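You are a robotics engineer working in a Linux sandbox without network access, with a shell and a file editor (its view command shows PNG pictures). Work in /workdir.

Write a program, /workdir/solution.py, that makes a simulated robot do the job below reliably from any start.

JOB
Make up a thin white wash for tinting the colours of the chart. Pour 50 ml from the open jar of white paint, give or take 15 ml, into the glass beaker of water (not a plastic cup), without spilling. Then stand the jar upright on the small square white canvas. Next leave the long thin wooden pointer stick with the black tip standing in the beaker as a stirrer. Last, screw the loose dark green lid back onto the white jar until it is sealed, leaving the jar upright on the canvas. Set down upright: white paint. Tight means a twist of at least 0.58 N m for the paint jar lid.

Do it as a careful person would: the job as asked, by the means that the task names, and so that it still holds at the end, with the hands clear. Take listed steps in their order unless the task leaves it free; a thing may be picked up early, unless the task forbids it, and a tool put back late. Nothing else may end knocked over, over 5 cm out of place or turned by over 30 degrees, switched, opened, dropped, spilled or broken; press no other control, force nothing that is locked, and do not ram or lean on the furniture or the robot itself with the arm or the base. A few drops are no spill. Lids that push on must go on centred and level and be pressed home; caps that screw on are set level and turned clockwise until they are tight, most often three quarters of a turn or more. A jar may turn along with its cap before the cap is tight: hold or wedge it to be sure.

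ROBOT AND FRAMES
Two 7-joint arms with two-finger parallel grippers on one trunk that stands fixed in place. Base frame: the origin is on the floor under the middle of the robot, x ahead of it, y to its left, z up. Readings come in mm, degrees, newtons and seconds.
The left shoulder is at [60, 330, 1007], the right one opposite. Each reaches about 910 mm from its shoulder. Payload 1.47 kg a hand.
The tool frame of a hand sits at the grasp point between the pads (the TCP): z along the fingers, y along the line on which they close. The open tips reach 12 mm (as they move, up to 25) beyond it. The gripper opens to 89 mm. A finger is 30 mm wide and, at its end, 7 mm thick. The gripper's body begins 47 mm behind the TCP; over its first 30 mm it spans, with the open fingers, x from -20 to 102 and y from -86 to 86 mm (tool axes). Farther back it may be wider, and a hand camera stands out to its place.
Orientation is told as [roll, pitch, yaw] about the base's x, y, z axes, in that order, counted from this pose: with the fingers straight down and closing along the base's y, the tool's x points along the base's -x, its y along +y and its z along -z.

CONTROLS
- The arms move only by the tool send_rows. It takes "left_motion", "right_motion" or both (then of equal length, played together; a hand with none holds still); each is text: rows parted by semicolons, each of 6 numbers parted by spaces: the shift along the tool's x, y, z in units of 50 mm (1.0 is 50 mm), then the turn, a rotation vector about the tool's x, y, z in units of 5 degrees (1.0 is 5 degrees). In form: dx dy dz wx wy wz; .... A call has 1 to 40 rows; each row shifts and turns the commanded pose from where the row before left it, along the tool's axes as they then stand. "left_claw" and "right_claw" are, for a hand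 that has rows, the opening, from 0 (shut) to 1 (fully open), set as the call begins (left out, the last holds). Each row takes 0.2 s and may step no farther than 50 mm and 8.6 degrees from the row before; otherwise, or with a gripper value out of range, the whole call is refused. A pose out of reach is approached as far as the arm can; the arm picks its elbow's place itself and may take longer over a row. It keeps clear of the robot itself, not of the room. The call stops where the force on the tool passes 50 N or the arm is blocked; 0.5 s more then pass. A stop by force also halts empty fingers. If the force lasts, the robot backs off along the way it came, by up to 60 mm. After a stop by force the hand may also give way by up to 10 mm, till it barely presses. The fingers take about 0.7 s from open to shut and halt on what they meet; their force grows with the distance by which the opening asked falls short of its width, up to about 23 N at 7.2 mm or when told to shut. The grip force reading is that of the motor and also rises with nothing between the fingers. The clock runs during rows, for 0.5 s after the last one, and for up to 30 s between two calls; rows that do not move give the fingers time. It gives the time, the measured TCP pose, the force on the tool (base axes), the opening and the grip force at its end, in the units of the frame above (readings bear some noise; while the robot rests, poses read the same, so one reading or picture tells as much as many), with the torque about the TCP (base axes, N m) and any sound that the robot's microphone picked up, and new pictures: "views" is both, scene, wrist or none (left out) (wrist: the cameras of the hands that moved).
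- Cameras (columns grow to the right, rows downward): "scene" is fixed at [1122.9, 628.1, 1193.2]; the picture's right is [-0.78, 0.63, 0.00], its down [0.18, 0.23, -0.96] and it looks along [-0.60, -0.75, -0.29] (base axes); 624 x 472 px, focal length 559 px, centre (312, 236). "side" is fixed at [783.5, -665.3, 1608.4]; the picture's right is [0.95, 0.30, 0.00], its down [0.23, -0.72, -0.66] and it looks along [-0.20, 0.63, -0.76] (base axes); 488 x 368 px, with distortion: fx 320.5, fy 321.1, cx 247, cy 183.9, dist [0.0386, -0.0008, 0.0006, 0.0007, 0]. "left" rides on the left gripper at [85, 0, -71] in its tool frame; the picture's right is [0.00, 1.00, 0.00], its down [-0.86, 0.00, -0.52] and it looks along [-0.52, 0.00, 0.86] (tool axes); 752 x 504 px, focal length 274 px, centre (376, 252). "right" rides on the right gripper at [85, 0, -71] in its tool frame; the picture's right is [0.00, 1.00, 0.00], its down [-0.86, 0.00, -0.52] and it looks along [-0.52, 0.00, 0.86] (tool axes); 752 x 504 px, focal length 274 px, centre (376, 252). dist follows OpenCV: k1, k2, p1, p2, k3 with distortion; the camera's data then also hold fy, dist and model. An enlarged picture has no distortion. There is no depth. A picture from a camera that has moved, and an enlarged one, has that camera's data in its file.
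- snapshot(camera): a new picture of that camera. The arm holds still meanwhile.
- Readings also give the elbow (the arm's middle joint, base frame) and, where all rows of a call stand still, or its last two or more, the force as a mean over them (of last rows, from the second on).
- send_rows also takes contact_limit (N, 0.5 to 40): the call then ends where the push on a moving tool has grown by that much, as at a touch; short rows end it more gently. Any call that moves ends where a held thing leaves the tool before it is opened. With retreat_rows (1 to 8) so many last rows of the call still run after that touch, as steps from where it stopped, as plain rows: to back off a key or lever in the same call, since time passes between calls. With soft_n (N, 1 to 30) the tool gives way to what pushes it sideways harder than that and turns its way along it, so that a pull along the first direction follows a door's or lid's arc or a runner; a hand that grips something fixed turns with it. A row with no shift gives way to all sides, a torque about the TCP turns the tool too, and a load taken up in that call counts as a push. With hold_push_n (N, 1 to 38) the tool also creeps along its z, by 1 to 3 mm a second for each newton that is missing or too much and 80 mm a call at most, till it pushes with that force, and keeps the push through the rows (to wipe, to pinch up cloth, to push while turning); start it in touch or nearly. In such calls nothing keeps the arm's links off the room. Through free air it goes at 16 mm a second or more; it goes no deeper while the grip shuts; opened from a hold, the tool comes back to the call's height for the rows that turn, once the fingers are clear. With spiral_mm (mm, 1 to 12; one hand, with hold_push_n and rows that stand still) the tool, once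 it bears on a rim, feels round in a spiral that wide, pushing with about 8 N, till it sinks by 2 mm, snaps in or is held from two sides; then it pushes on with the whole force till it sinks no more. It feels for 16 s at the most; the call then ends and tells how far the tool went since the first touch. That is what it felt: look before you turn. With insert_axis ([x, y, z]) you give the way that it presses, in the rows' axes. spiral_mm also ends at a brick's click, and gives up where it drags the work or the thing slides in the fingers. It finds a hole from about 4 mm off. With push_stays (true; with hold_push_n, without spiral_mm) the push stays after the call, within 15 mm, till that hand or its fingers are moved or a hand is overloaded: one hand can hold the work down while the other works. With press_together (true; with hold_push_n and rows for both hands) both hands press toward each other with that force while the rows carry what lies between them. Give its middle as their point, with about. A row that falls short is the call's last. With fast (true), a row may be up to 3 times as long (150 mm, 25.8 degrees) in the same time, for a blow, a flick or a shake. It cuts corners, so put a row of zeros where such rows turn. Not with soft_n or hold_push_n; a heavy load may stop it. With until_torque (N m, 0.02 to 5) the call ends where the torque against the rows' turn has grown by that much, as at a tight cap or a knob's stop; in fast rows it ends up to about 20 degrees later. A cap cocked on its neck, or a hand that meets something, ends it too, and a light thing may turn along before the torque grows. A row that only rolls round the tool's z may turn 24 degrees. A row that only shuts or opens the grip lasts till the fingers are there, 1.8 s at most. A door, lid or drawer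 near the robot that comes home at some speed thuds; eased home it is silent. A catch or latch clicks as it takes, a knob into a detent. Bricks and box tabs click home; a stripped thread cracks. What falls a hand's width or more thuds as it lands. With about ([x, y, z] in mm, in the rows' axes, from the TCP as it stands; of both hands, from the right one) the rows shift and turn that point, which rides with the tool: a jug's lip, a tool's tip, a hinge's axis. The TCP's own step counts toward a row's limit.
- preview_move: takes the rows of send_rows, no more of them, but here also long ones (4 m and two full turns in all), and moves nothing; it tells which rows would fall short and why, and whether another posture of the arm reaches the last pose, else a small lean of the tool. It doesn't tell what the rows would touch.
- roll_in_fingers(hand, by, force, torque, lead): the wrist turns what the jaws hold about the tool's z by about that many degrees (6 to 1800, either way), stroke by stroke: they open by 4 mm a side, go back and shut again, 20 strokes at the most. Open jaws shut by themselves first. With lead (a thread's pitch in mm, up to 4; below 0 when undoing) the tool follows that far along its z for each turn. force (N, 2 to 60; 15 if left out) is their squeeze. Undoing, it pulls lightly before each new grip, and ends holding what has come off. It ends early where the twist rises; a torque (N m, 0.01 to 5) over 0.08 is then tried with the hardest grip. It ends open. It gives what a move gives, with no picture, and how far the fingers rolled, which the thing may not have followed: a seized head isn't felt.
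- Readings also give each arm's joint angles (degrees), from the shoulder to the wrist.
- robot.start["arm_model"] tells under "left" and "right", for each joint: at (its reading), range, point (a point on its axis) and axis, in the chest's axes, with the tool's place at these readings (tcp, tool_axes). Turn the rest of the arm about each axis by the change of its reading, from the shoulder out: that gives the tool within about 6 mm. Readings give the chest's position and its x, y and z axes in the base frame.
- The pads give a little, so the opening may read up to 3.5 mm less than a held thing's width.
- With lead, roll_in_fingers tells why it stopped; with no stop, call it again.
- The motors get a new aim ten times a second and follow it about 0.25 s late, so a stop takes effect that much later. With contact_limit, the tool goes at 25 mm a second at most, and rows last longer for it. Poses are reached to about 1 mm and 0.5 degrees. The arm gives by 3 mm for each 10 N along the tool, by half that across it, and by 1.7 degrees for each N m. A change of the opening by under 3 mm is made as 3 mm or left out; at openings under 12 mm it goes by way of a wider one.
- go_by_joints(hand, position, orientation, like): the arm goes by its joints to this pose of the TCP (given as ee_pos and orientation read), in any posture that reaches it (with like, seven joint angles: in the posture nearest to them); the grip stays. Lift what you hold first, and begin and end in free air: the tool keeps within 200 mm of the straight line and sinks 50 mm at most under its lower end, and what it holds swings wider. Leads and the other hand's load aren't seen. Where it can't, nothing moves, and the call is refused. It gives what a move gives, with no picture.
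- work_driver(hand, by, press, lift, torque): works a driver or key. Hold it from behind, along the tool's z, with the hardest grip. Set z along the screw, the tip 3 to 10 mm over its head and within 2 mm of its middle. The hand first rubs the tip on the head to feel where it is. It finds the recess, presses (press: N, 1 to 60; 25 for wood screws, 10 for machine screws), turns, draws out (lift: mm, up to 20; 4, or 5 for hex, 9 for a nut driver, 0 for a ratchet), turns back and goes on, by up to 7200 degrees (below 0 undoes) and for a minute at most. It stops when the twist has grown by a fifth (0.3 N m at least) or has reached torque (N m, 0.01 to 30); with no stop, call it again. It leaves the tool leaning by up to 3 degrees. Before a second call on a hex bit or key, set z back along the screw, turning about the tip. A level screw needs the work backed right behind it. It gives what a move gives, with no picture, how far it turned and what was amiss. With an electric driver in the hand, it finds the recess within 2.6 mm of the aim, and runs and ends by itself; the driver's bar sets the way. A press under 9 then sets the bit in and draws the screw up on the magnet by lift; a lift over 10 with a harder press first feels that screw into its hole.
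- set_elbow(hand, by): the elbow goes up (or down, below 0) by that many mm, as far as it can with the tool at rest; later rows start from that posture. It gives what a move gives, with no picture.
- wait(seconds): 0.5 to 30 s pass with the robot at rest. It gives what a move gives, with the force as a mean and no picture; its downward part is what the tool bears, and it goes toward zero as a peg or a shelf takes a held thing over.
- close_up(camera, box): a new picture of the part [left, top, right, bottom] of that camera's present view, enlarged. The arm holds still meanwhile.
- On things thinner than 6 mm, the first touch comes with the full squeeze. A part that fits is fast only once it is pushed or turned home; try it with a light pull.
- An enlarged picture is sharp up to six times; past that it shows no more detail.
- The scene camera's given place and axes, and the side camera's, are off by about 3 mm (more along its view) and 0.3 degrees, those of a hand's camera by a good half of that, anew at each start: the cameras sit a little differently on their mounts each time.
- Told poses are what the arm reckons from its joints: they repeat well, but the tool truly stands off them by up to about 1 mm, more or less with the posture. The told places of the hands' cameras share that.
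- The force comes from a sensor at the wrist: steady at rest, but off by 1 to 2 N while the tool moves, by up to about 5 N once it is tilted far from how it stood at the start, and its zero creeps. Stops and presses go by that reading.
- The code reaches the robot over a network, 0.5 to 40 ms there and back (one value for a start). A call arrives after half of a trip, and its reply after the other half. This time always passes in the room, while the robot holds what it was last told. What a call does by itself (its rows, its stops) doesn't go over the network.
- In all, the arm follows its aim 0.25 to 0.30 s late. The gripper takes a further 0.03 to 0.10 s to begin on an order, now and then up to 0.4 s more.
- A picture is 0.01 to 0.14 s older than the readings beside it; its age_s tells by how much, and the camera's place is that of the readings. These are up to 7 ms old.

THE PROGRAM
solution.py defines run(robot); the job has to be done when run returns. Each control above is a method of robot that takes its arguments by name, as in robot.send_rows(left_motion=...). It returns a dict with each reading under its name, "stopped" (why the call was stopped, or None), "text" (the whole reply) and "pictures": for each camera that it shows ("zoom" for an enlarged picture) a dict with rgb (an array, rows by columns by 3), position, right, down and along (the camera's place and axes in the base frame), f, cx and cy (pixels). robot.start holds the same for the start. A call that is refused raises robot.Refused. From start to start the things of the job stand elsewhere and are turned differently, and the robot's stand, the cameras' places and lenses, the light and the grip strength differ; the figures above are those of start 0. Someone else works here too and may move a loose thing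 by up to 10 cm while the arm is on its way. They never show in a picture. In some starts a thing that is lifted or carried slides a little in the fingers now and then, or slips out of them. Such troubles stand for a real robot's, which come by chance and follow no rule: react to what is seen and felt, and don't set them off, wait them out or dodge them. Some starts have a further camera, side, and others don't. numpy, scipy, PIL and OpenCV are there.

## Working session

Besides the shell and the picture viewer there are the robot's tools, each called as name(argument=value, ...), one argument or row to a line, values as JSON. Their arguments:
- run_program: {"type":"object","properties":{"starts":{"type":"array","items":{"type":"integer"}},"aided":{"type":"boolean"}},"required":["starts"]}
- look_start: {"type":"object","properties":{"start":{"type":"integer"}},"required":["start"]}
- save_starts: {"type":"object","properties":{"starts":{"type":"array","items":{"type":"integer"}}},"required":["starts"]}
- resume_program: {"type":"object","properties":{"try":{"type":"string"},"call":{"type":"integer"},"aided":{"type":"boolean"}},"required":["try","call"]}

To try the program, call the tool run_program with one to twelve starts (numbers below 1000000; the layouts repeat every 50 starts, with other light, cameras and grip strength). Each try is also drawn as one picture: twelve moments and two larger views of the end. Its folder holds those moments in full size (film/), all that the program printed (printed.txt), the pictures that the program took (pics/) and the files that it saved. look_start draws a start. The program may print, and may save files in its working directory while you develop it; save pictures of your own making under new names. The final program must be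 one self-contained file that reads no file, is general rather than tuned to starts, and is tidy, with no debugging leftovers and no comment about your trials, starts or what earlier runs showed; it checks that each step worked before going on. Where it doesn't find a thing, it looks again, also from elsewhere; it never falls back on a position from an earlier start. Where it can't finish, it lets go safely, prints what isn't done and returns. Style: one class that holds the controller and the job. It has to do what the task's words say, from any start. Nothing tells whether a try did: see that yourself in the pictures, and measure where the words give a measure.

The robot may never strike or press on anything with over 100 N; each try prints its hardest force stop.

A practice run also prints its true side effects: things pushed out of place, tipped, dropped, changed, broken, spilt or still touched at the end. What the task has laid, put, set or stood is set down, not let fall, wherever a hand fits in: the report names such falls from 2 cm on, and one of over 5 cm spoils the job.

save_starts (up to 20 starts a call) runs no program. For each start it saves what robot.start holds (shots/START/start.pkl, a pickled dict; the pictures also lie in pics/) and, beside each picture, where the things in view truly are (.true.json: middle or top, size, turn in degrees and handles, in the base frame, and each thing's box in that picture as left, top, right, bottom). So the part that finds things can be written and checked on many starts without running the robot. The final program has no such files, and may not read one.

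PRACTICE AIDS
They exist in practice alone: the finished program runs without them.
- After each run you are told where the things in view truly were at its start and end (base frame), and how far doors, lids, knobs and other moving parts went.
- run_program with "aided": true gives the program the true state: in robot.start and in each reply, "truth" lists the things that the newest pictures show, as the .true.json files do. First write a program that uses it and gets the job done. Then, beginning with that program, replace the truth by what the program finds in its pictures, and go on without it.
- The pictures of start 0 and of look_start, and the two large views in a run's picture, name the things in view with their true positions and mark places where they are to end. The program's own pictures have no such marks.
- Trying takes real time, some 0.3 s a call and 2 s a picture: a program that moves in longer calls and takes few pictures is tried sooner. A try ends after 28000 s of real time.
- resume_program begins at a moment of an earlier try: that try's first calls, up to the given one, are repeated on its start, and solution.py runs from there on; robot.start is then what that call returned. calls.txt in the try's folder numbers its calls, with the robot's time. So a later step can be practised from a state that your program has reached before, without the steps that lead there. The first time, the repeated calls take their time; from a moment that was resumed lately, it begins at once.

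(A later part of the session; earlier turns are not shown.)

```bash
cd /workdir; cat dev/vis.py
```

```text
# ------------------------------------------------------------------ vision

def project(picture, points):
    """Pixel indices (column, row) of points in the base frame."""
    axes = np.array([picture["right"], picture["down"], picture["along"]])
    local = (points - np.asarray(picture["position"])) @ axes.T
    return (picture["f"] * local[..., :2] / np.maximum(local[..., 2:], 1e-3)
            + [picture["cx"] - 0.5, picture["cy"] - 0.5])


def pixels_per_mm(picture, point):
    return picture["f"] / max((point - picture["position"]) @ picture["along"], 40)


def sample(image, pixels):
    """The image's values at pixel indices, zero outside it."""
    flat = np.clip(pixels, -9, 9999).astype(np.float32).reshape(-1, pixels.shape[-2], 2)
    values = cv2.remap(image, flat[..., 0], flat[..., 1], cv2.INTER_LINEAR)
    return values.reshape(pixels.shape[:-1] + image.shape[2:])


def tones(picture, blur):
    """The picture on a log scale, where light and colour cast only shift the values."""
    key = "tones", round(max(blur, 0.7), 1)
    if key not in picture:
        picture[key] = cv2.GaussianBlur(np.log1p(picture["rgb"] / np.float32(25)), (0, 0), key[1])
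    return picture[key]


def tones_at(picture, points, blur=1.0):
    return sample(tones(picture, blur), project(picture, points))


def edge_field(picture, slack, floor):
    """Per pixel, the edge normal as (cos 2a, sin 2a), fading out where the edge is faint."""
    key = "edges", round(slack, 1), floor
    if key not in picture:
        blur = np.clip(0.3 * slack, 0.9, 2.0)
        gy, gx = np.gradient(tones(picture, blur), axis=(0, 1))
        xx, yy, xy = (gx * gx).mean(-1), (gy * gy).mean(-1), (gx * gy).mean(-1)
        field = np.dstack([xx - yy, 2 * xy]) / (xx + yy + np.float32(floor / blur) ** 2)[..., None]
        picture[key] = cv2.GaussianBlur(field, (0, 0), max(0.4 * slack, 0.5))
    return picture[key]


def edge_support(picture, curves, slack, floor=0.04):
    """How well (0 to 1) the picture's edges run along curves, at each of their points."""
    pixels = project(picture, curves)
    du, dv = np.moveaxis(np.gradient(pixels.astype(np.float32), axis=-2), -1, 0)
    cos, sin = np.moveaxis(sample(edge_field(picture, slack, floor), pixels), -1, 0)
    strength = np.hypot(cos, sin) + 1e-6
    agreement = (cos * (dv * dv - du * du) - 2 * sin * du * dv) / (du * du + dv * dv + 1e-6)
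    return strength * np.maximum(agreement / strength, 0) ** 6


def circle(radius, count=48):
    angles = np.arange(count) * 2 * np.pi / count
    return radius * np.stack([np.cos(angles), np.sin(angles), 0 * angles], -1)


def placed(shape, poses, z):
    """A shape's points at every pose (x, y) or (x, y, yaw)."""
    yaw = np.radians(poses[:, 2:3]) if poses.shape[1] > 2 else np.zeros((len(poses), 1))
    flat = (shape[:, 0] + 1j * shape[:, 1]) * np.exp(1j * yaw) + poses[:, :1] + 1j * poses[:, 1:2]
    return np.stack([flat.real, flat.imag, np.broadcast_to(shape[:, 2] + z, flat.shape)], -1)


def flanks(picture, poses, radius, low, high):
    """The two upright lines that bound a cylinder in the picture, at every pose."""
    view = picture["position"][0] - poses[:, 0] + 1j * (picture["position"][1] - poses[:, 1])
    spread = np.arccos(radius / np.maximum(np.abs(view), radius))
    offsets = radius * np.exp(1j * (np.angle(view)[:, None] + np.outer(spread, [-1, 1])))
    feet = np.stack([poses[:, :1] + offsets.real, poses[:, 1:2] + offsets.imag, 0 * offsets.real], -1)
    return feet[:, :, None] + np.outer(np.linspace(low, high, 10), Z)


def grid(halves, steps):
    ticks = [np.arange(-(half // step), half // step + 1) * step for half, step in zip(halves, steps)]
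    return np.stack(np.meshgrid(*ticks, indexing="ij"), -1).reshape(-1, len(ticks))


def fit(score, guess, halves, steps, finest=0.4):
    """The best parameters and their score: a grid search, then finer ones about its peaks."""
    steps = np.array(steps, float)
    candidates = np.asarray(guess, float) + grid(halves, steps)
    while True:
        batches = np.array_split(candidates, len(candidates) // 4000 + 1)
        scores = np.concatenate([score(batch, max(steps[0], 0.8)) for batch in batches])
        if steps[0] <= finest:
            return candidates[np.argmax(scores)], float(scores.max())
        peaks = candidates[np.argsort(-scores)[:40 if steps[0] > 2 else 6]]
        steps /= 2
        candidates = np.unique((peaks[:, None] + grid(steps, steps)).reshape(-1, len(steps)), axis=0)


def mouth_support(picture, centres, slack, axes=np.eye(3)):
    """How well the outer and inner edge of the jar's mouth show about each centre."""
    rings = np.array([circle(NECK_RADIUS), circle(BORE_RADIUS)]) @ axes.T
    slack *= pixels_per_mm(picture, centres.mean(0))
    return edge_support(picture, centres[:, None, None] + rings, slack).mean((1, 2))


def jar_yaw(picture, foot):
    """The heading of one of the jar's four faces, and how well its outline shows."""
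    ring = circle(1, 72)
    section = ring / (np.abs(ring) ** 3.1).sum(-1, keepdims=True) ** (1 / 3.1)
    body = np.vstack([half * section + height * Z for height, half in JAR_PROFILE])
    scale = pixels_per_mm(picture, foot + 60 * Z)
    shifts = grid((2, 2, 2), (1, 1, 2))
    scores = []
    for yaw in range(0, 90, 3):
        points = foot + body @ turn(Z, yaw).T
        hull = cv2.convexHull(project(picture, points).astype(np.float32), returnPoints=False).ravel()
        corners = points[np.r_[hull, hull[0]]]
        length = np.r_[0, np.cumsum(np.linalg.norm(np.diff(project(picture, corners), axis=0), axis=1))]
        outline = interpolate.interp1d(length, corners, axis=0)(np.linspace(0, length[-1], 150))
        scores.append(edge_support(picture, outline + shifts[:, None], 1.5 * scale, 0.06).mean(-1).max())
    return 3.0 * np.argmax(ndimage.gaussian_filter1d(scores, 1, mode="wrap")), max(scores)


def find_jar(picture, near, reach):
    """The foot of the open jar, which stands as high as near: a white lip round a shaded mouth."""
    white = np.percentile(tones(picture, 1).min(-1), 95)

    def score(mouths, slack):
        lip = tones_at(picture, mouths[:, None] + circle((NECK_RADIUS + BORE_RADIUS) / 2, 16))
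        inside = tones_at(picture, mouths[:, None] + circle(18, 8))
        shoulder = tones_at(picture, mouths[:, None] + circle(33, 16) - 31 * Z)
        paleness = np.minimum(lip.min(-1).mean(-1), shoulder.min(-1).mean(-1) + 0.3) - white
        pale = np.clip(2.4 + paleness / 0.35, 0, 1)
        hollow = np.clip(0.5 + (lip.mean((1, 2)) - inside.mean((1, 2))) / 0.3, 0, 1)
        grey = np.clip(1.8 - np.ptp(inside, axis=-1).mean(-1) / 0.25, 0, 1)
        return pale * hollow * grey * mouth_support(picture, mouths, slack)

    mouth, _ = fit(score, near + JAR_HEIGHT * Z, (reach, reach, 0), (4, 4, 3))
    mouth, quality = fit(score, mouth, (3, 3, 3), (1, 1, 1))
    foot = at_height(mouth, near[2])
    yaw, outline = jar_yaw(picture, foot)
    return foot, yaw, quality * min(1, outline / 0.2)


def fit_held_mouth(picture, mouth, axes):
    """The held jar's mouth, which may have slid far down from where it belongs, and its score."""
    def score(slides, slack):
        return mouth_support(picture, mouth + slides @ axes.T, slack, axes)

    slide, quality = fit(score, (0, 0, -26), (12, 4, 36), (2, 2, 2))
    return mouth + axes @ slide, quality


def find_beaker(picture, near, reach):
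    """The foot of the glass beaker, from its rim, its flanks and the surface of its liquid."""
    scale = pixels_per_mm(picture, at_height(near, TABLE + BEAKER_HEIGHT))

    def score(poses, slack):
        rim = placed(circle(RIM_RADIUS), poses, TABLE + BEAKER_HEIGHT)
        total = edge_support(picture, rim, max(slack, 2.5) * scale).mean(-1)
        best = np.argsort(-total)[:300]
        sides = flanks(picture, poses[best], WATER_RADIUS + 1, TABLE + 10, TABLE + 85)
        surfaces = [edge_support(picture, placed(circle(WATER_RADIUS), poses[best], TABLE + depth),
                                 3 * scale, 0.02).mean(-1) for depth in range(34, 62, 3)]
        total[best] += np.max(surfaces, 0) + 0.5 * edge_support(picture, sides, 3 * scale, 0.02).mean((1, 2))
        return total / 2.5

    pose, quality = fit(score, near[:2], (reach, reach), (4, 4), finest=1)
    return at_height(pose, TABLE), 0.0, quality


def fit_rim(picture, beaker):
    """The middle of the beaker's rim as this picture shows it."""
    slack = 2 * pixels_per_mm(picture, beaker + BEAKER_HEIGHT * Z)

    def score(rims, _):
        return edge_support(picture, rims[:, None] + circle(RIM_RADIUS, 96), slack, 0.05).mean(-1)

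    return fit(score, beaker + BEAKER_HEIGHT * Z, (8, 8, 6), (1.6, 1.6, 1))[0]


def read_level(picture, before, rim, low, high):
    """The depth of the beaker's liquid, between low and high.

    At the front of the glass the surface is an edge. At the back it is where
    the picture stops differing from the one before the pour.
    """
    depths = np.arange(25, 76, 0.25)
    rings = (rim + np.outer(depths - BEAKER_HEIGHT, Z))[:, None] + circle(WATER_RADIUS, 96)
    nearness = circle(1, 96) @ toward(heading_of(picture["position"] - rim))
    front, back = np.maximum(nearness, 0), np.maximum(-nearness, 0)
    edges = edge_support(picture, rings, 4, 0.016)
    if before is None:
        scores = edges @ (front + back)
    else:
        change = tones_at(picture, rings, 1.5) - tones_at(before, rings, 1.5)
        change -= np.median(change[depths > 64][:, nearness < 0], axis=(0, 1))
        changed = np.clip(np.linalg.norm(change, axis=-1) / 0.35, 0, 1)
        scores = edges @ front - 12 * ndimage.gaussian_filter1d(changed @ back, 5, order=1)
    return depths[np.argmax(np.where((depths >= low) & (depths <= high), scores, -np.inf))]


def canvas_edges(poses):
    """Points along the four upper edges of the canvas, at every pose."""
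    half = CANVAS_SIDE / 2
    side = np.linspace([half, 5 - half, 0], [half, half - 5, 0], 10)
    square = np.vstack([side @ turn(Z, angle).T for angle in (0, 90, 180, 270)])
    return placed(square, poses, CANVAS_TOP).reshape(len(poses), 4, -1, 3)


def find_canvas(picture, near, reach):
    """The middle of the canvas's top: an even, bright square on the dark table."""
    top = CANVAS_TOP
    scale = pixels_per_mm(picture, at_height(near, top))

    def contrast(poses, _):
        inside = tones_at(picture, placed(np.vstack([circle(42, 24), circle(20, 8)]), poses, top))
        around = tones_at(picture, placed(circle(75, 24), poses, top))
        return np.percentile(inside.min(-1), 5, axis=-1) - np.where(around > 0, around, 2).mean((1, 2))

    def outline(poses, slack):
        return edge_support(picture, canvas_edges(poses), max(slack, 2.5) * scale, 0.1).mean((1, 2))

    rough, brightness = fit(contrast, near[:2], (reach, reach), (6, 6), finest=3)
    pose, score = fit(outline, (*rough, 0), (12, 12, 45), (3, 3, 4), finest=1)
    return at_height(pose, top), pose[2], score * min(1, brightness / 0.4)


def canvas_support(picture, middle, yaw):
    """How well the nearer half of the canvas's outline shows, which a jar on it leaves in view."""
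    edges = canvas_edges(np.array([[*middle[:2], yaw]]))
    support = edge_support(picture, edges, 2.5 * pixels_per_mm(picture, middle), 0.06)
    return support[(edges - middle) @ (picture["position"] - middle) > 0].mean()


def lid_support(picture, tops, slack):
    """How well a level, dark green lid shows about each middle of its top."""
    disc = np.vstack([circle(24, 10), circle(12, 5)])
    red, green, blue = np.moveaxis(tones_at(picture, tops[:, None] + disc, 2), -1, 0)
    colour = np.clip(np.minimum(green - red, green - blue + 0.04) / 0.08, 0, 1).mean(-1)
    views = np.c_[0 * tops[:, :2], heading_of((picture["position"] - tops).T)]
    edges = circle(LID_RADIUS - 0.7) - 0.5 * Z, placed(-circle(LID_RADIUS)[17:32], views, -LID_HEIGHT)
    slack = max(slack, 1.2) * pixels_per_mm(picture, tops.mean(0))
    top, foot = (edge_support(picture, tops[:, None] + edge, slack, 0.025).mean(-1) for edge in edges)
    return colour * (0.7 * top + 0.3 * foot)


def find_lid(picture, near, reach):
    """The middle of the lid's top, which lies as high as near."""
    top, quality = fit(partial(lid_support, picture), near, (reach, reach, 0), (4, 4, 0.01))
    return at_height(top, near[2]), 0.0, quality


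def lid_is_overturned(picture, top):
    """True if the inner edge of the lid's wall shows, as it does when the hollow side is up."""
    edge = top + circle(LID_BORE_RADIUS)
    return edge_support(picture, edge[None], 0.8 * pixels_per_mm(picture, top)).mean() > 0.22


def strip_tones(picture, lines):
    """The tones along straight lines, and along either side of a stick that would lie on them."""
    across = np.cross(lines[:, -1:] - lines[:, :1], lines - picture["position"])
    across *= (2.5 * STICK_RADIUS) / np.linalg.norm(across, axis=-1, keepdims=True)
    blur = round(1.3 * pixels_per_mm(picture, lines.mean((0, 1))))
    return np.array([tones_at(picture, lines + side * across, blur) for side in (0, -1, 1)])


def wood_support(picture, lines):
    """How well (0 to 1) a thin strip of bare wood runs along straight lines, at each point."""
    middle, left, right = strip_tones(picture, lines) @ [1, -0.3, -0.7]
    return np.tanh(np.maximum(middle - np.maximum(left, right), 0) / 0.15)


def find_stick(picture, near, reach):
    """The middle of the lying pointer stick and the heading of its black tip."""
    z, half = TABLE + STICK_RADIUS + 0.5, STICK_LENGTH / 2
    shaft = np.outer(np.linspace(5 - half, half - TIP_LENGTH - 5, 16), X)
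    tip = np.outer(np.linspace(half - TIP_LENGTH + 2, half - 2, 8), X)

    def score(poses, _):
        total = wood_support(picture, placed(shaft, poses, z)).mean(-1)
        shade = [tones_at(picture, placed(tip + side * Y, poses, z)).mean(-1) for side in (0, -9, 9)]
        wood = tones_at(picture, placed(shaft, poses, z)).mean((1, 2))[:, None]
        black = np.clip((wood - shade[0]) / 0.7, 0, 1) + np.clip((np.minimum(*shade[1:]) - shade[0]) / 0.5, 0, 1)
        return total * (0.6 + 0.2 * black.mean(-1))

    def piece(poses, _):
        return wood_support(picture, placed(np.outer(np.linspace(-90, 90, 12), X), poses, z)).mean(-1)

    trials = []
    for heading in np.arange(0, 180, 2.5):
        offsets = grid((reach, reach), (40, 3)) @ turn(Z, heading)[:2, :2].T
        trials.append(np.c_[near[:2] + offsets, np.full(len(offsets), heading)])
    scores = np.concatenate([piece(poses, 0) for poses in trials])
    found = []
    for x, y, heading in np.vstack(trials)[np.argsort(-scores)[:25]]:
        for flip in (0, 180):
            found += [[*([x, y] + shift * toward(heading)[:2]), heading + flip] for shift in range(-60, 61, 4)]
    found = np.array(found)
    pose, quality = fit(score, found[np.argmax(score(found, 0))], (4, 4, 2), (1, 1, 0.5), finest=0.5)
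    return at_height(pose, z), wrap(pose[2]), quality


def stirrer_support(picture, beaker):
    """How well the stick shows leaning in the beaker: a strip of one warm hue that stands out."""
    line = np.array([-28, 0, 5]) + np.outer(np.linspace(0.65, 2.2, 24), [57, 0, BEAKER_HEIGHT - 5])

    def score(poses, _):
        middle, *sides = strip_tones(picture, placed(line, poses, TABLE))
        wood = np.median(middle, axis=1, keepdims=True)
        warm = np.clip(wood @ [1, 0, -1] / 0.2, 0, 1)
        even = np.clip(2 - (middle - wood).std(-1) / 0.045, 0, 1)
        distinct = np.clip(np.linalg.norm(middle - sides, axis=-1).min(0) / 0.3, 0, 1)
        return (warm * even * distinct).mean(-1)

    away = heading_of(beaker - picture["position"])
    return fit(score, (*beaker[:2], away), (9, 9, 100), (3, 3, 3), finest=1.5)[1]


def in_tool_frame(picture, place, axes):
    """The picture with its camera told in a tool's frame."""
    return {**picture, "position": axes.T @ (picture["position"] - place),
            **{key: axes.T @ picture[key] for key in ("right", "down", "along")}}
```

```bash
cd /workdir; sed -n 1,330p dev/job.py
```

```text
# --------------------------------------------------------------------- job

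OTHER = {"left": "right", "right": "left"}
LOOKOUTS = {"left": [(470, 250, 1080), (540, 90, 1080)],
            "right": [(450, -330, 1080), (540, -150, 1080)]}
SIDE_POSTS = {"left": ((680, 110, 1070), facing(-70, 42)), "right": ((450, -520, 1080), facing(30, 42))}
TABLE_HALVES = {"left": (700, 240), "right": (640, -190)}
FINDERS = {"jar": (find_jar, 0.45), "beaker": (find_beaker, 0.33), "canvas": (find_canvas, 0.45),
           "stick": (find_stick, 0.78), "lid": (find_lid, 0.36)}  # finder, least score
MID_HEIGHTS = {"jar": 75, "beaker": 50}

DOSE, DOSE_TOLERANCE = 50.0, 15.0
SEALED_TORQUE, AIMED_TORQUE = 0.58, 0.76
JAR_DIP, JAR_GRIP_HEIGHT = 24.0, 58.0
HELD_JAR_AXES = facing(0, JAR_DIP).T
HELD_MOUTH = HELD_JAR_AXES @ [8, 0, JAR_HEIGHT - JAR_GRIP_HEIGHT]
TILTS = 0, 20, 30, 40, 50, 60, 70, 80, 90
LIP_OVER_RIM = 160, 145, 115, 95, 76, 58, 38, 25, 22
HELD_TIP = np.array([-170.0, 0, 22])
JAR_REACH = {"right": 680, "left": 920}  # to turn the lid from above, to hold from the side
LEVEL_REACH = 886
CLEAR_HEIGHT = 950.0
MEETING = np.array([560.0, 0, 1030])  # where one hand passes the lid to the other
CLOSED_HEIGHT = JAR_HEIGHT + 4
TRIES = 5


class WhiteWash:
    """Controls the two arms and does the job. A step that goes wrong raises RuntimeError."""

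    def __init__(self, robot):
        self.robot = robot
        self.readings = dict(robot.start)
        self.chain = {hand: arm_chain(robot.start, hand) for hand in OTHER}
        self.shoulder = {hand: self.chain[hand]["points"][0] for hand in OTHER}
        self.aim = {hand: self.pose(hand) for hand in OTHER}
        self.camera = {hand: in_tool_frame(robot.start["pictures"][hand], *self.pose(hand))
                       for hand in OTHER}
        self.trail = {hand: [] for hand in OTHER}  # the poses by which a held thing came
        self.mouth = HELD_MOUTH  # of the held jar, in the tool frame
        self.tilt = 0.0
        self.water = None
        self.poured = 0.0
        self.canvas_drawn = False
        self.jar = self.jar_heading = None  # once it stands on the canvas
        self.lid_turn = 0.0

    # ---- motion

    def call(self, control, **arguments):
        reply = getattr(self.robot, control)(**arguments)
        self.readings.update(reply)
        return reply

    def pose(self, hand):
        angles = Rotation.from_euler("xyz", self.readings[hand + "_orientation"], degrees=True)
        return np.array(self.readings[hand + "_ee_pos"], float), angles.as_matrix() @ FINGERS_DOWN

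    def width(self, hand):
        return self.readings[hand + "_gripper_width"]

    def miss(self, hand, place, axes):
        """How far the tool is from a pose, with a degree counted as 1.5 mm."""
        reached, tool = self.pose(hand)
        return max(np.linalg.norm(reached - place), 1.5 * angle_between(tool, axes))

    def follow(self, hand, poses, claw=None, rest=0, **options):
        """Takes the tool through poses. True if the touch or twist asked for ended that early."""
        place, axes = self.aim[hand]
        rows = []
        for next_place, next_axes in poses:
            spin = Rotation.from_matrix(axes.T @ next_axes).as_rotvec(degrees=True)
            row = np.r_[axes.T @ (next_place - place) / 50, spin / 5]
            rows.append(" ".join(f"{value:.5f}" for value in row))
            place, axes = next_place, next_axes
        rows += ["0 0 0 0 0 0"] * rest
        if claw is not None:
            options[hand + "_claw"] = claw
        stopped = None
        while rows and not stopped:
            options[hand + "_motion"], rows = ";".join(rows[:40]), rows[40:]
            stopped = self.call("send_rows", **options)["stopped"]
        astray = stopped or self.miss(hand, place, axes) > 2.2
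        self.aim[hand] = self.pose(hand) if astray else (place, axes)
        feeling = "contact_limit" in options or "until_torque" in options
        if stopped and (not feeling or "left the tool" in stopped):
            raise RuntimeError(stopped)
        return bool(stopped)

    def line(self, hand, place, axes, step, eased=False):
        """Poses on the straight way to a pose, at most step apart."""
        start, tool = self.aim[hand]
        spin = Rotation.from_matrix(tool.T @ axes).as_rotvec()
        count = int(np.ceil(max(1, np.linalg.norm(place - start) / step, angle_between(tool, axes) / 6)))
        strides = [0.3, 0.7, *[1] * (count - 2), 0.7, 0.3] if eased and count > 1 else [1] * count
        return [(start + share * (place - start), tool @ Rotation.from_rotvec(share * spin).as_matrix())
                for share in np.cumsum(strides) / count]

    def move(self, hand, place, axes, step=35, **options):
        for _ in range(2):
            self.follow(hand, self.line(hand, place, axes, step, eased=True), **options)
            if self.miss(hand, place, axes) <= 2.2:
                return
        if self.miss(hand, place, axes) > 12:
            raise RuntimeError(f"the {hand} hand cannot reach {np.round(place)}")

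    def lower(self, hand, place, axes, force=4.0):
        """Feels its way to a pose. True if something was touched on the way."""
        return self.follow(hand, self.line(hand, place, axes, 2.5), contact_limit=force)

    def travel(self, hand, place, axes):
        """Takes an empty hand to a pose in free air, into a posture that keeps the elbow up."""
        place = np.array(place, float)
        if self.miss(hand, place, axes) < 2:
            return
        joints = inverse_kinematics(self.chain[hand], place, axes)
        posture = {} if joints is None else {"like": joints.tolist()}
        angles = Rotation.from_matrix(axes @ FINGERS_DOWN).as_euler("xyz", degrees=True)
        stopped = self.call("go_by_joints", hand=hand, position=place.tolist(),
                            orientation=angles.tolist(), **posture)["stopped"]
        self.aim[hand] = self.pose(hand) if stopped else (place, axes)
        if stopped:
            raise RuntimeError(stopped)

    def park(self, hand):
        self.travel(hand, LOOKOUTS[hand][0], facing(0, 45))

    def load(self, hand):
        return -self.call("wait", seconds=0.6)[hand + "_mean force"][2]

    # ---- holding

    def grasp(self, hand, thing, least, most):
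        self.follow(hand, [], claw=0, rest=1)
        if not least <= self.width(hand) <= most:
            raise RuntimeError(f"the {hand} fingers did not close on the {thing}")

    def carry(self, hand, place, axes, step=25):
        width = self.width(hand)
        self.trail[hand].append(self.aim[hand])
        self.move(hand, place, axes, step)
        if self.width(hand) < width - 4:
            raise RuntimeError(f"the {hand} hand's load has slipped")

    def release(self, hand):
        self.follow(hand, [], claw=1, rest=1)
        self.trail[hand] = []

    def withdraw(self, hand):
        """Opens the hand and takes it back, up and to its lookout."""
        self.release(hand)
        place, axes = self.aim[hand]
        if place[2] < CLEAR_HEIGHT:
            back, away = place - 60 * axes[:, 2], place - 100 * axes[:, 2]
            for stop in (back, at_height(away, max(away[2], CLEAR_HEIGHT))):
                self.follow(hand, self.line(hand, stop, axes, 30, eased=True))
        self.park(hand)

    def put_back(self, hand):
        """Returns what the hand still holds by the way that it came, and withdraws."""
        trail = self.trail[hand]
        if trail and self.width(hand) > 3:
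            while len(trail) > 1:
                self.move(hand, *trail.pop(), step=25)
            place, axes = trail[0]
            self.lower(hand, place - 4 * Z, axes)
        self.withdraw(hand)

    # ---- looking

    def look(self, hand, middle=None, radius=None):
        """The hand's picture, enlarged on a ball about middle if one is given."""
        if middle is not None:
            camera, (place, axes) = self.camera[hand], self.pose(hand)
            local = axes.T @ (middle - place)
            half = radius * pixels_per_mm(camera, local)
            corners = np.clip(project(camera, local) + [[-half], [half]], 0, camera["rgb"].shape[1::-1])
            if 16 < np.ptp(corners, axis=0).min() < 440:
                box = corners.astype(int).ravel().tolist()
                return dict(self.call("close_up", camera=hand, box=box)["pictures"]["zoom"])
        return dict(self.call("snapshot", camera=hand)["pictures"][hand])

    def sight(self, thing, hand, near, radius, reach):
        """The thing's place and yaw if the hand sees it within reach of near, else None."""
        finder, least = FINDERS[thing]
        middle = near + MID_HEIGHTS.get(thing, 0) * Z
        place, yaw, score = finder(self.look(hand, middle, radius), near, reach)
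        return (place, yaw) if score >= least and apart(place, near) <= reach else None

    def search(self, thing, first_hand, height=TABLE):
        """Looks the table over for a thing, from two places with each free hand."""
        for hand in (first_hand, OTHER[first_hand]):
            if self.trail[hand]:
                continue
            area, rise = at_height(TABLE_HALVES[hand], height), MID_HEIGHTS.get(thing, 0)
            for lookout, reach in product(LOOKOUTS[hand], (200, 360)):
                self.travel(hand, lookout, facing(0, 45))
                picture = self.look(hand, area + rise * Z, reach + rise)
                seen = self.sight(thing, hand, FINDERS[thing][0](picture, area, reach)[0], 170, 70)
                if seen:
                    break
            self.park(hand)
            if seen:
                return seen
        raise RuntimeError(f"the {thing} is nowhere to be seen")

    def confirm(self, thing, hand, near, radius):
        seen = self.sight(thing, hand, near, radius, 24)
        if not seen:
            raise RuntimeError(f"the {thing} is not where it should be")
        return seen

    # ---- the jar

    def jar_pose(self, foot, heading):
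        axes = facing(heading, JAR_DIP)
        return foot + JAR_HEIGHT * Z - axes @ self.mouth, axes

    def track_mouth(self, hand):
        """Follows the jar as it slides in the fingers."""
        picture = in_tool_frame(self.look(hand), *self.pose(hand))
        mouth, score = fit_held_mouth(picture, HELD_MOUTH, HELD_JAR_AXES)
        if score < 0.34:
            raise RuntimeError("the jar does not stand straight between the fingers")
        if np.linalg.norm(mouth - self.mouth) > 3:
            self.mouth = mouth
        if np.linalg.norm(mouth - HELD_MOUTH) > 24:
            raise RuntimeError("the jar has slid too far down in the fingers")

    def take_jar(self, hand):
        """Lifts the jar by two of its faces, and returns its weight."""
        self.mouth = HELD_MOUTH
        foot, yaw = self.search("jar", "right")
        ahead = 0.7 * heading_of(foot - self.shoulder[hand])
        place, axes = self.jar_pose(foot, ahead + wrap(yaw - ahead, 90))
        self.travel(hand, place - 100 * axes[:, 2] + 70 * Z, axes)
        foot, yaw = self.confirm("jar", hand, foot, 130)
        ahead = heading_of(axes[:, 2])
        heading = ahead + wrap(yaw - ahead, 90)
        place, axes = self.jar_pose(foot, heading)
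        self.move(hand, place - 90 * axes[:, 2], axes)
        foot, _ = self.confirm("jar", hand, foot, 85)
        place, axes = self.jar_pose(foot, heading)
        self.move(hand, place - 65 * axes[:, 2], axes)
        self.move(hand, place, axes, step=20)
        self.track_mouth(hand)
        tare = self.load(hand)
        self.grasp(hand, "jar", 69, 79)
        self.carry(hand, place + 130 * Z, axes, step=18)
        weight = self.load(hand) - tare
        self.track_mouth(hand)
        return weight

    # ---- step 1: pour

    def pouring_pose(self, beaker, tilt):
        """The left tool's pose with the jar tipped to the right and its lip over the beaker."""
        heading = heading_of(beaker + 70 * Y - self.shoulder["left"]) - 6
        way = toward(heading - 80)
        axes = turn(np.cross(Z, way), tilt) @ facing(heading, JAR_DIP)
        lip = self.mouth + NECK_RADIUS * HELD_JAR_AXES @ toward(-80)
        height = BEAKER_HEIGHT + np.interp(tilt, TILTS, LIP_OVER_RIM)
        return beaker + height * Z - 8 * way - axes @ lip, axes

    def tip_jar(self, beaker, tilt, pace, rest=0):
        tilts = np.linspace(self.tilt, tilt, int(abs(tilt - self.tilt) / pace) + 2)[1:]
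        self.tilt = tilt
        self.follow("left", [self.pouring_pose(beaker, each) for each in tilts], rest=rest)

    def watch_beaker(self, beaker):
        """Brings the right camera low beside the beaker, and returns the beaker's place."""
        shoulder = self.shoulder["right"]
        heading = heading_of(beaker - shoulder)
        post = shoulder + min(800, apart(beaker, shoulder) - 230) * toward(heading)
        self.travel("right", at_height(post, 980), facing(heading, 25))
        seen, _ = self.confirm("beaker", "right", beaker, 120)
        self.move("right", at_height(post, 835), facing(heading, 20))
        return seen if apart(seen, beaker) > 10 else (seen + beaker) / 2

    def view_beaker(self, beaker):
        picture = self.look("right", beaker + 63 * Z, 72)
        if find_beaker(picture, beaker, 12)[2] < FINDERS["beaker"][1]:
            raise RuntimeError("the beaker is no longer under the jar")
        return picture

    def dose(self, beaker, weight):
        """Tips the jar little by little till the level in the beaker has risen by the dose."""
        dry_tilt = np.clip(70 - 11 * (weight - 2.1), 45, 68)
        self.tip_jar(beaker, dry_tilt - 4, 5)
        self.tip_jar(beaker, dry_tilt, 1.5)
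        before = self.view_beaker(beaker)
        rim = fit_rim(before, beaker)
        if self.water is None:
            self.water = read_level(before, None, rim, 28, 52)

        def measure():
            level = read_level(self.view_beaker(beaker), before, rim, self.water - 1, self.water + 24)
            self.poured = (level - self.water) * ML_PER_MM

        while self.poured < DOSE - 4 and self.tilt < min(dry_tilt + 14, 100):
            self.track_mouth("left")
            self.tip_jar(beaker, self.tilt + np.clip((DOSE - 1 - self.poured) / 14, 0.3, 1.99), 1, rest=1)
            earlier = self.poured
            measure()
            if self.poured < earlier + 2 or self.poured < 5:
                dry_tilt += 2
        self.tip_jar(beaker, self.tilt - 12, 4, rest=3)
        self.track_mouth("left")
        self.tip_jar(beaker, 0, 6, rest=8)
        measure()

    def pour_paint(self):
        if self.poured < DOSE - 10:
            beaker, _ = self.search("beaker", "left")
            weight = self.take_jar("left")
            place, axes = self.pouring_pose(beaker, 0)
            self.carry("left", place + [-60, 50, 0], axes)
            beaker = self.watch_beaker(beaker)
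            self.track_mouth("left")
            self.carry("left", *self.pouring_pose(beaker, 0))
            self.track_mouth("left")
            self.move("left", *self.pouring_pose(beaker, 0))
            self.view_beaker(beaker)
            try:
                self.dose(beaker, weight)
            finally:
                if self.tilt:
                    self.tip_jar(beaker, 0, 5)
```

```bash
cd /workdir; sed -n 330,640p dev/job.py; cat dev/dbg.py
```

```text
                    self.tip_jar(beaker, 0, 5)
            self.withdraw("right")
        if self.poured < DOSE - 10:
            raise RuntimeError(f"only {self.poured:.0f} ml of paint are in the beaker")

    # ---- step 2: the jar onto the canvas

    def shortfall(self, place):
        """The shift that brings a jar at this place within reach of both hands."""
        shift = np.zeros(3)
        for hand, reach in JAR_REACH.items():
            out = at_height(place + shift - self.shoulder[hand], 0)
            shift += limited(out, reach) - out
        return shift

    def draw_canvas(self, canvas):
        """Slides the canvas a little nearer under the right fingertips."""
        shift = self.shortfall(canvas)
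        way = shift / np.linalg.norm(shift)
        axes = facing(heading_of(-way), 90)
        self.travel("right", canvas + 15 * way + 135 * Z, axes)
        touch = self.confirm("canvas", "right", canvas, 120)[0] + 15 * way + 23 * Z
        self.move("right", touch + 12 * Z, axes, claw=0.45)
        if not self.lower("right", touch - 8 * Z, axes):
            raise RuntimeError("the fingers did not meet the canvas")
        self.canvas_drawn = True
        end = self.aim["right"][0] + limited(shift + 15 * way, 42)
        self.follow("right", self.line("right", end, axes, 5), hold_push_n=4)
        self.move("right", end + 30 * Z, axes)
        self.withdraw("right")

    def stand_jar(self):
        canvas, _ = self.search("canvas", "right", CANVAS_TOP)
        if np.linalg.norm(self.shortfall(canvas)) > 14 and not self.canvas_drawn:
            self.draw_canvas(canvas)
            canvas, _ = self.search("canvas", "right", CANVAS_TOP)
        foot = canvas + limited(self.shortfall(canvas), 30)
        heading = heading_of(foot - self.shoulder["left"]) + 9  # as the left hand will hold it
        lowest = self.jar_pose(foot + 8 * toward(heading) - 10 * Z, heading)
        hand = "left"
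        if not self.trail[hand] or inverse_kinematics(self.chain[hand], *lowest) is None:
            self.put_back(hand)
            hand = "right"
            self.take_jar(hand)
        self.carry(hand, *self.jar_pose(foot + 120 * Z, heading))

        watcher = OTHER[hand]
        self.travel(watcher, *SIDE_POSTS[watcher])
        self.track_mouth(hand)
        seen = self.confirm("canvas", watcher, canvas, 130)
        self.move(hand, *self.jar_pose(foot + 22 * Z, heading), step=20)
        if canvas_support(self.look(watcher, canvas, 130), *seen) < 0.3 \
                or not self.lower(hand, *self.jar_pose(foot - 8 * Z, heading)):
            self.move(hand, *self.jar_pose(foot + 120 * Z, heading), step=20)
            raise RuntimeError("the canvas is not under the jar")
        self.withdraw(hand)
        self.park(watcher)
        self.jar, self.jar_heading = self.confirm("jar", "right", foot, 130)[0], heading

    # ---- step 3: the stirrer

    def take_stick(self):
        def pose(height):
            place = middle + (STICK_LENGTH / 2 + HELD_TIP[0]) * toward(yaw)
            return at_height(place, TABLE + height), facing(yaw + 180, 90)

        middle, yaw = self.search("stick", "left")
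        self.travel("left", *pose(140))
        middle, yaw = self.confirm("stick", "left", middle, 250)
        self.move("left", *pose(70), claw=0.4)
        self.confirm("stick", "left", middle, 250)
        self.move("left", *pose(34))
        self.lower("left", *pose(21))
        self.move("left", *pose(self.aim["left"][0][2] - TABLE + 2.5))
        self.grasp("left", "stick", 4, 10)
        self.carry("left", *pose(170))

    def swing(self, hand, heading):
        """Turns a hand that points down to a heading, the way round that its wrist allows."""
        place, axes = self.aim[hand]
        arm = heading_of(place - self.shoulder[hand])
        for angle in np.linspace(wrap(heading_of(axes[:, 0]) - arm), wrap(heading - arm), 3)[1:]:
            self.carry(hand, place, facing(arm + angle, 90))

    def stirrer_stands(self, beaker):
        self.travel("left", LOOKOUTS["left"][0] + 70 * X, facing(0, 30))
        support = stirrer_support(self.look("left", beaker + 30 * X + 130 * Z, 170), beaker)
        self.park("left")
        return support > 0.65

    def add_stirrer(self):
        def pose(tip, lean):
            axes = facing(heading, lean)
            return tip - axes @ HELD_TIP, axes

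        beaker, _ = self.search("beaker", "left")
        if self.stirrer_stands(beaker):
            return
        heading = heading_of(beaker - self.shoulder["left"])
        self.take_stick()
        self.swing("left", heading)
        self.carry("left", *pose(beaker - 180 * toward(heading + 40) + 135 * Z, 20))
        beaker, _ = self.confirm("beaker", "left", beaker, 110)
        self.carry("left", *pose(beaker + 130 * Z, 20))
        self.trail["left"].append(self.aim["left"])
        if self.lower("left", *pose(beaker - 12 * toward(heading) + 50 * Z, 23)):
            raise RuntimeError("the stick did not go into the beaker")
        self.lower("left", *pose(beaker - 22 * toward(heading) - 8 * Z, 25), force=2.5)
        self.follow("left", [], claw=0.4, rest=3)
        self.withdraw("left")
        if not self.stirrer_stands(beaker):
            raise RuntimeError("the stick does not stand in the beaker")

    # ---- step 4: the lid

    def lift_lid(self):
        """Lifts the lid by its very middle. Returns the hand, and whether the lid is upside down."""
        lid, _ = self.search("lid", "right", TABLE + LID_HEIGHT)
        hand = "right" if lid[1] < 50 else "left"
        arm = heading_of(lid - self.shoulder[hand])
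        heading = arm + np.clip(wrap(heading_of(lid - self.jar) - arm), -115, 115)
        crosswise, axes = facing(heading - 45, 90), facing(heading + 45, 90)
        self.travel(hand, at_height(lid, CLEAR_HEIGHT), crosswise)
        lid, _ = self.confirm("lid", hand, lid, 110)
        overturned = lid_is_overturned(self.look(hand, lid, 70), lid)
        self.move(hand, lid + 24 * Z, crosswise)
        if self.lower(hand, lid + 1.5 * Z, crosswise):
            raise RuntimeError("the fingers did not get down round the lid")

        # The fingers centre the lid only along the line on which they close, so they close twice.
        self.grasp(hand, "lid", 64, 72)
        self.release(hand)
        self.move(hand, lid + 1.5 * Z, axes)
        self.grasp(hand, "lid", 64, 72)
        self.carry(hand, at_height(lid, CLEAR_HEIGHT), axes, step=18)
        return hand, overturned

    def pass_lid(self, giver):
        """Hands the lid over, fingertips to fingertips, so that the other hand has its far side."""
        def pose(hand, gap, tilt):
            side = np.sign(self.shoulder[hand][1])
            return MEETING + side * gap * Y, turn(X, -side * tilt) @ facing(45, 90)

        taker = OTHER[giver]
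        self.carry(giver, *pose(giver, 12, 0))
        self.carry(giver, *pose(giver, 12, 90))
        self.travel(taker, *pose(taker, 190, 0))
        self.move(taker, *pose(taker, 90, 90))
        self.move(taker, *pose(taker, 12, 90), step=12)
        self.grasp(taker, "lid", 64, 72)
        self.release(giver)
        self.move(giver, *pose(giver, 90, 90))
        self.move(giver, *pose(giver, 190, 0))
        self.park(giver)
        self.move(taker, *pose(taker, 12, 0))

    def take_lid(self):
        """Gets the lid into the right hand, top up, laying it down anew if need be."""
        for _ in range(3):
            hand, overturned = self.lift_lid()
            if hand == "right" and not overturned:
                return
            self.swing(hand, 45)
            if overturned:
                self.pass_lid(hand)
                hand = OTHER[hand]
            self.trail[hand] = [(at_height(MEETING, height), facing(45, 90))
                                for height in (TABLE + LID_HEIGHT, TABLE + 45, CLEAR_HEIGHT)]
            self.put_back(hand)
        raise RuntimeError("the lid does not lie top up")

    def twist(self, angle, **options):
        """Turns the right hand clockwise about its own axis. True if the twist ended that."""
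        place, axes = self.aim["right"]
        angles = np.linspace(0, angle, int(abs(angle) / 6) + 2)[1:]
        stopped = self.follow("right", [(place, turn(Z, -each) @ axes) for each in angles], **options)
        self.lid_turn += wrap(heading_of(axes[:, 0]) - heading_of(self.pose("right")[1][:, 0]))
        return stopped

    def start_lid(self):
        """Sets the lid on the jar's neck and turns it into the thread."""
        self.take_lid()
        heading = self.jar_heading + 120
        axes = facing(heading, 90)
        self.swing("right", heading)
        self.carry("right", at_height(self.jar - 62 * toward(heading), CLEAR_HEIGHT), axes)

        # Lid and mouth are measured in one picture, so the camera's error drops out.
        picture, (place, _) = self.look("right"), self.pose("right")
        lid, lid_score = fit(partial(lid_support, picture), place - 5 * Z, (10, 6, 10), (2, 2, 2), 0.25)
        mouth, mouth_score = fit(partial(mouth_support, picture), self.jar + JAR_HEIGHT * Z,
                                 (16, 16, 8), (2, 2, 2), 0.25)
        if lid_score < 0.22 or mouth_score < 0.4:
            raise RuntimeError("the lid or the jar's mouth is not where it should be")
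        seated = place + mouth + 5.5 * Z - lid
        self.carry("right", seated + 42 * Z, axes)
        for aim in (seated, *(seated + circle(1.7, 6))):
            self.move("right", aim + 23 * Z, axes, rest=1)
            if self.lower("right", aim - 10 * Z, axes, 6) and self.pose("right")[0][2] < aim[2] + 6:
                break
        else:
            raise RuntimeError("the lid did not go onto the neck")
        self.trail["right"] = []
        self.jar, self.lid_turn = at_height(self.pose("right")[0], CANVAS_TOP), 0.0
        self.follow("right", [], rest=3, hold_push_n=10)
        self.twist(130, hold_push_n=10)
        self.release("right")
        self.move("right", at_height(self.jar, CLEAR_HEIGHT), self.aim["right"][1])

    def hold_jar(self):
        """Takes the jar's body between the level left fingers, with the tips if it is far."""
        way, axes = toward(self.jar_heading), facing(self.jar_heading, -2)
        short = max(18, apart(self.jar, self.shoulder["left"]) - LEVEL_REACH)
        place = self.jar - short * way + 60 * Z
        self.travel("left", place - 75 * way + 52 * Z, axes)
        self.move("left", place - 60 * way, axes)
        self.move("left", place, axes, step=12)
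        self.grasp("left", "jar", 45, 86)

    def tighten_lid(self):
        """One stroke of the right hand while the left holds the jar. Returns the twist reached."""
        axes = facing(self.jar_heading + 70, 90)
        self.travel("right", at_height(self.jar, CLEAR_HEIGHT), axes)
        lid, _ = self.confirm("lid", "right", self.jar + CLOSED_HEIGHT * Z, 200)
        if apart(lid, self.jar) > 6:
            self.jar = at_height(lid, CANVAS_TOP)
        grip = self.jar + (CLOSED_HEIGHT + 2.5) * Z
        self.move("right", grip + 22 * Z, axes)
        if self.lower("right", grip, axes):
            raise RuntimeError("the fingers did not get down round the lid")
        zero, last, torque = self.readings["right_torque"][2], 0.0, 0.0
        self.grasp("right", "lid", 64, 72)
        self.hold_jar()
        if self.twist(160, hold_push_n=6, until_torque=0.25):
            for _ in range(14):
                self.twist(2.5, rest=2)
                reading = self.readings["right_torque"][2] - zero
                torque, last = max(torque, min(last, reading)), reading  # a lone peak does not count
                if torque >= AIMED_TORQUE:
                    break
            self.twist(-2)
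        self.release("left")
        self.release("right")
        self.withdraw("left")
        self.withdraw("right")
        return torque

    def close_jar(self):
        lid = self.sight("lid", "right", self.jar + CLOSED_HEIGHT * Z, 170, 60)
        if lid:
            self.jar = at_height(lid[0], CANVAS_TOP)
        else:
            self.jar, _ = self.search("jar", "right", CANVAS_TOP)
            self.start_lid()
        torque = self.tighten_lid()
        if torque < 1.1 * SEALED_TORQUE:
            raise RuntimeError(f"the lid took a twist of only {torque:.2f} N m")
        self.confirm("lid", "right", self.jar + CLOSED_HEIGHT * Z, 170)

    # ---- the whole job

    def succeeds(self, action):
        try:
            action()
        except (RuntimeError, self.robot.Refused) as trouble:
            print(f"{action.__name__}: {trouble}")
            return False
        return True

    def clear_hands(self):
        """Sets down whatever is held and parks both arms, the empty one first."""
        for hand in sorted(OTHER, key=lambda hand: len(self.trail[hand])):
            self.put_back(hand)

    def attempt(self, step):
        for _ in range(TRIES):
            if self.succeeds(step):
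                return True
            if not any(self.succeeds(self.clear_hands) for _ in range(3)):
                break
        return False

    def run(self):
        steps = {"bring the arms over the table": self.clear_hands,
                 "pour the paint into the beaker": self.pour_paint,
                 "stand the jar on the canvas": self.stand_jar,
                 "stand the stick in the beaker": self.add_stirrer,
                 "screw the lid on": self.close_jar}
        for done, step in enumerate(steps.values()):
            if not self.attempt(step):
                print("Not done:", "; ".join(list(steps)[done:]))
                return
        if self.poured > DOSE + DOSE_TOLERANCE:
            print(f"Not done as asked: about {self.poured:.0f} ml of paint went into the beaker.")
        else:
            print(f"Done: about {self.poured:.0f} ml poured, the stirrer stands, the jar is sealed.")


def run(robot):
    WhiteWash(robot).run()


import pickle as _pk, time as _tm, traceback as _tb, sys as _sys
_F=[None]
def _r(x):
    if isinstance(x,np.ndarray): return np.round(x,1).tolist() if x.ndim<2 else 'h%.0f/d%.0f'%(heading_of(np.cross(Z,x[:,1])),np.degrees(np.arcsin(np.clip(-x[2,2],-1,1))))
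    if isinstance(x,(float,np.floating)): return round(float(x),2)
    if isinstance(x,tuple): return tuple(_r(v) for v in x)
    if isinstance(x,dict): return x.get('id','{}')
    return x
def _log(*a):
    w=_F[0]; print('%d %.1f'%(w.n,w.readings['t']),*[_r(x) for x in a],file=w.f,flush=True)
def _traced(f):
    def g(*a,**k):
        t=_tm.process_time(); r=f(*a,**k); _log('  SEE',f.__name__,tuple(a[:3]),'->',r,'%.1fs'%(_tm.process_time()-t)); return r
    return g
for _n in 'find_jar find_beaker find_canvas find_stick find_lid fit_held_mouth fit_rim read_level canvas_support stirrer_support lid_is_overturned'.split(): globals()[_n]=_traced(globals()[_n])
FINDERS={k:(globals()[v[0].__name__],)+v[1:] for k,v in FINDERS.items()}
_fit=fit
def fit(score,*a,**k):
    r=_fit(score,*a,**k)
    if _sys._getframe(1).f_code.co_name=='start_lid': _log('  SEE fit',score.func.__name__,r[0]-a[0],r[1])
    return r
class Dbg(WhiteWash):
    def __init__(s,robot):
        s.f=open('log.txt','w'); s.n=0; s.T={}; _F[0]=s; super().__init__(robot)
    def call(s,control,**a):
        s.n+=1; fr=_sys._getframe(1); names=[]
        while fr:
            if fr.f_code.co_name in WhiteWash.__dict__ and fr.f_code.co_name not in('run','attempt','succeeds','follow','look'): names.append(fr.f_code.co_name)
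            fr=fr.f_back
        rep=super().call(control,**a)
        h=a.get('hand') or ('left' if 'left_motion' in a else 'right' if 'right_motion' in a else None)
        if h:
            p,R=s.pose(h); _log('<'.join(names[:3]),h[0].upper(),p,R,'j',np.round(rep[h+'_joint angles']).astype(int),'F',rep[h+'_wrist_force'],rep[h+'_torque'],'w',rep[h+'_gripper_width'])
        ex=[l[:150] for l in rep['text'].split('\n') if not l.startswith(('left_','right_','chest','t:','taken','left joints','right joints')) and 'it has an f' not in l]
        if ex: _log('  TEXT',ex)
        for x in rep.get('truth',[]):
            n=x['name']
            if 'tape' not in n and not(n=='paint jar lid' and x['centre'][0]>850) and 'pictures' in rep and rep['pictures']:
                v=(x['centre'],x['yaw'],x['tilt'])
                if s.T.get(n)!=v: _log('  TRUTH',n,*v)
                s.T[n]=v
        return rep
    def look(s,hand,*a):
        p=super().look(hand,*a); p['id']='#%d'%s.n
        cv2.imwrite('im%03d.png'%s.n,p['rgb'][...,::-1]); _pk.dump({**{k:v for k,v in p.items() if k!='rgb'},'pose':s.pose(hand),'args':a},open('im%03d.pkl'%s.n,'wb'))
        return p
    def succeeds(s,action):
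        _log('STEP',action.__name__,'state',repr({k:_r(getattr(s,k)) for k in('water','poured','canvas_drawn','jar','jar_heading','lid_turn')}))
        def logged():
            try: action()
            except Exception as e: _log('TROUBLE',repr(e),_tb.format_exc().count('File')); raise
        logged.__name__=action.__name__
        return super().succeeds(logged)
_MODEL={'arm_model': {'left': {'at': [63.1, -23.16, -23.14, 109.53, -8.92, 91.92, -138.73], 'range': [[-175.0, 175.0], [-116.0, 118.0], [-175.0, 175.0], [-3.0, 181.0], [-175.0, 175.0], [-95.0, 178.0], [-175.0, 175.0]], 'point': [[60.0, 330.0, 0.0], [60.0, 330.0, 0.0], [7.9, 432.8, 269.4], [46.3, 402.5, 288.4], [309.3, 187.1, 376.4], [309.3, 187.1, 376.4], [366.4, 136.9, 279.4]], 'axis': [[0.0, 0.0, -1.0], [0.8918, 0.4524, 0.0], [0.1779, -0.3508, -0.9194], [0.6566, 0.7382, -0.1546], [-0.7503, 0.6603, -0.0335], [0.6606, 0.7507, 0.0004], [-0.0003, -0.0002, 1.0]], 'slides': [False, False, False, False, False, False, False], 'tcp': [366.4, 136.9, 129.6], 'tool_axes': [[-1.0, 0.0013, -0.0003], [0.0013, 1.0, 0.0002], [0.0003, 0.0002, -1.0]]}, 'right': {'at': [56.98, -23.59, -19.05, 106.52, -7.54, 95.91, -141.36], 'range': [[-175.0, 175.0], [-116.0, 118.0], [-175.0, 175.0], [-3.0, 181.0], [-175.0, 175.0], [-95.0, 178.0], [-175.0, 175.0]], 'point': [[60.0, -330.0, 0.0], [60.0, -330.0, 0.0], [-3.9, -428.3, 268.5], [35.3, -399.5, 288.4], [301.6, -199.6, 399.8], [301.6, -199.6, 399.8], [360.9, -152.2, 302.7]], 'axis': [[0.0, 0.0, 1.0], [-0.8385, 0.5449, 0.0], [-0.2181, -0.3356, 0.9164], [-0.6296, 0.7659, 0.1306], [0.7769, 0.6213, 0.1021], [-0.6245, 0.781, 0.0002], [-0.0007, -0.0004, -1.0]], 'slides': [False, False, False, False, False, False, False], 'tcp': [360.7, -152.2, 152.9], 'tool_axes': [[-1.0, -0.0002, 0.0007],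 [-0.0002, 1.0, -0.0004], [-0.0007, -0.0004, -1.0]]}}, 'chest axes': [[1.0, -0.0002, 0.0], [0.0002, 1.0, 0.0], [0.0, 0.0, 1.0]], 'chest position': [-0.0, 0.1, 1006.9]}
class _Proxy:
    def __init__(s,r):
        s._r=r; st=dict(r.start); st.update(_MODEL); st['pictures']={}
        for h in OTHER:
            rep=r.snapshot(camera=h); st['pictures'][h]=rep['pictures'][h]
            st.update({k:v for k,v in rep.items() if k.startswith(('left_','right_'))})
        s.start=st
    def __getattr__(s,n): return getattr(s._r,n)
def plan(w): w.run()
def run(robot):
    t=_tm.time(); w=Dbg(_Proxy(robot) if robot.start['t']>1 else robot)
    try: plan(w)
    except Exception: _log('EXC',_tb.format_exc()); print('EXC')
    _log('END real',_tm.time()-t,'turn',w.lid_turn)
```

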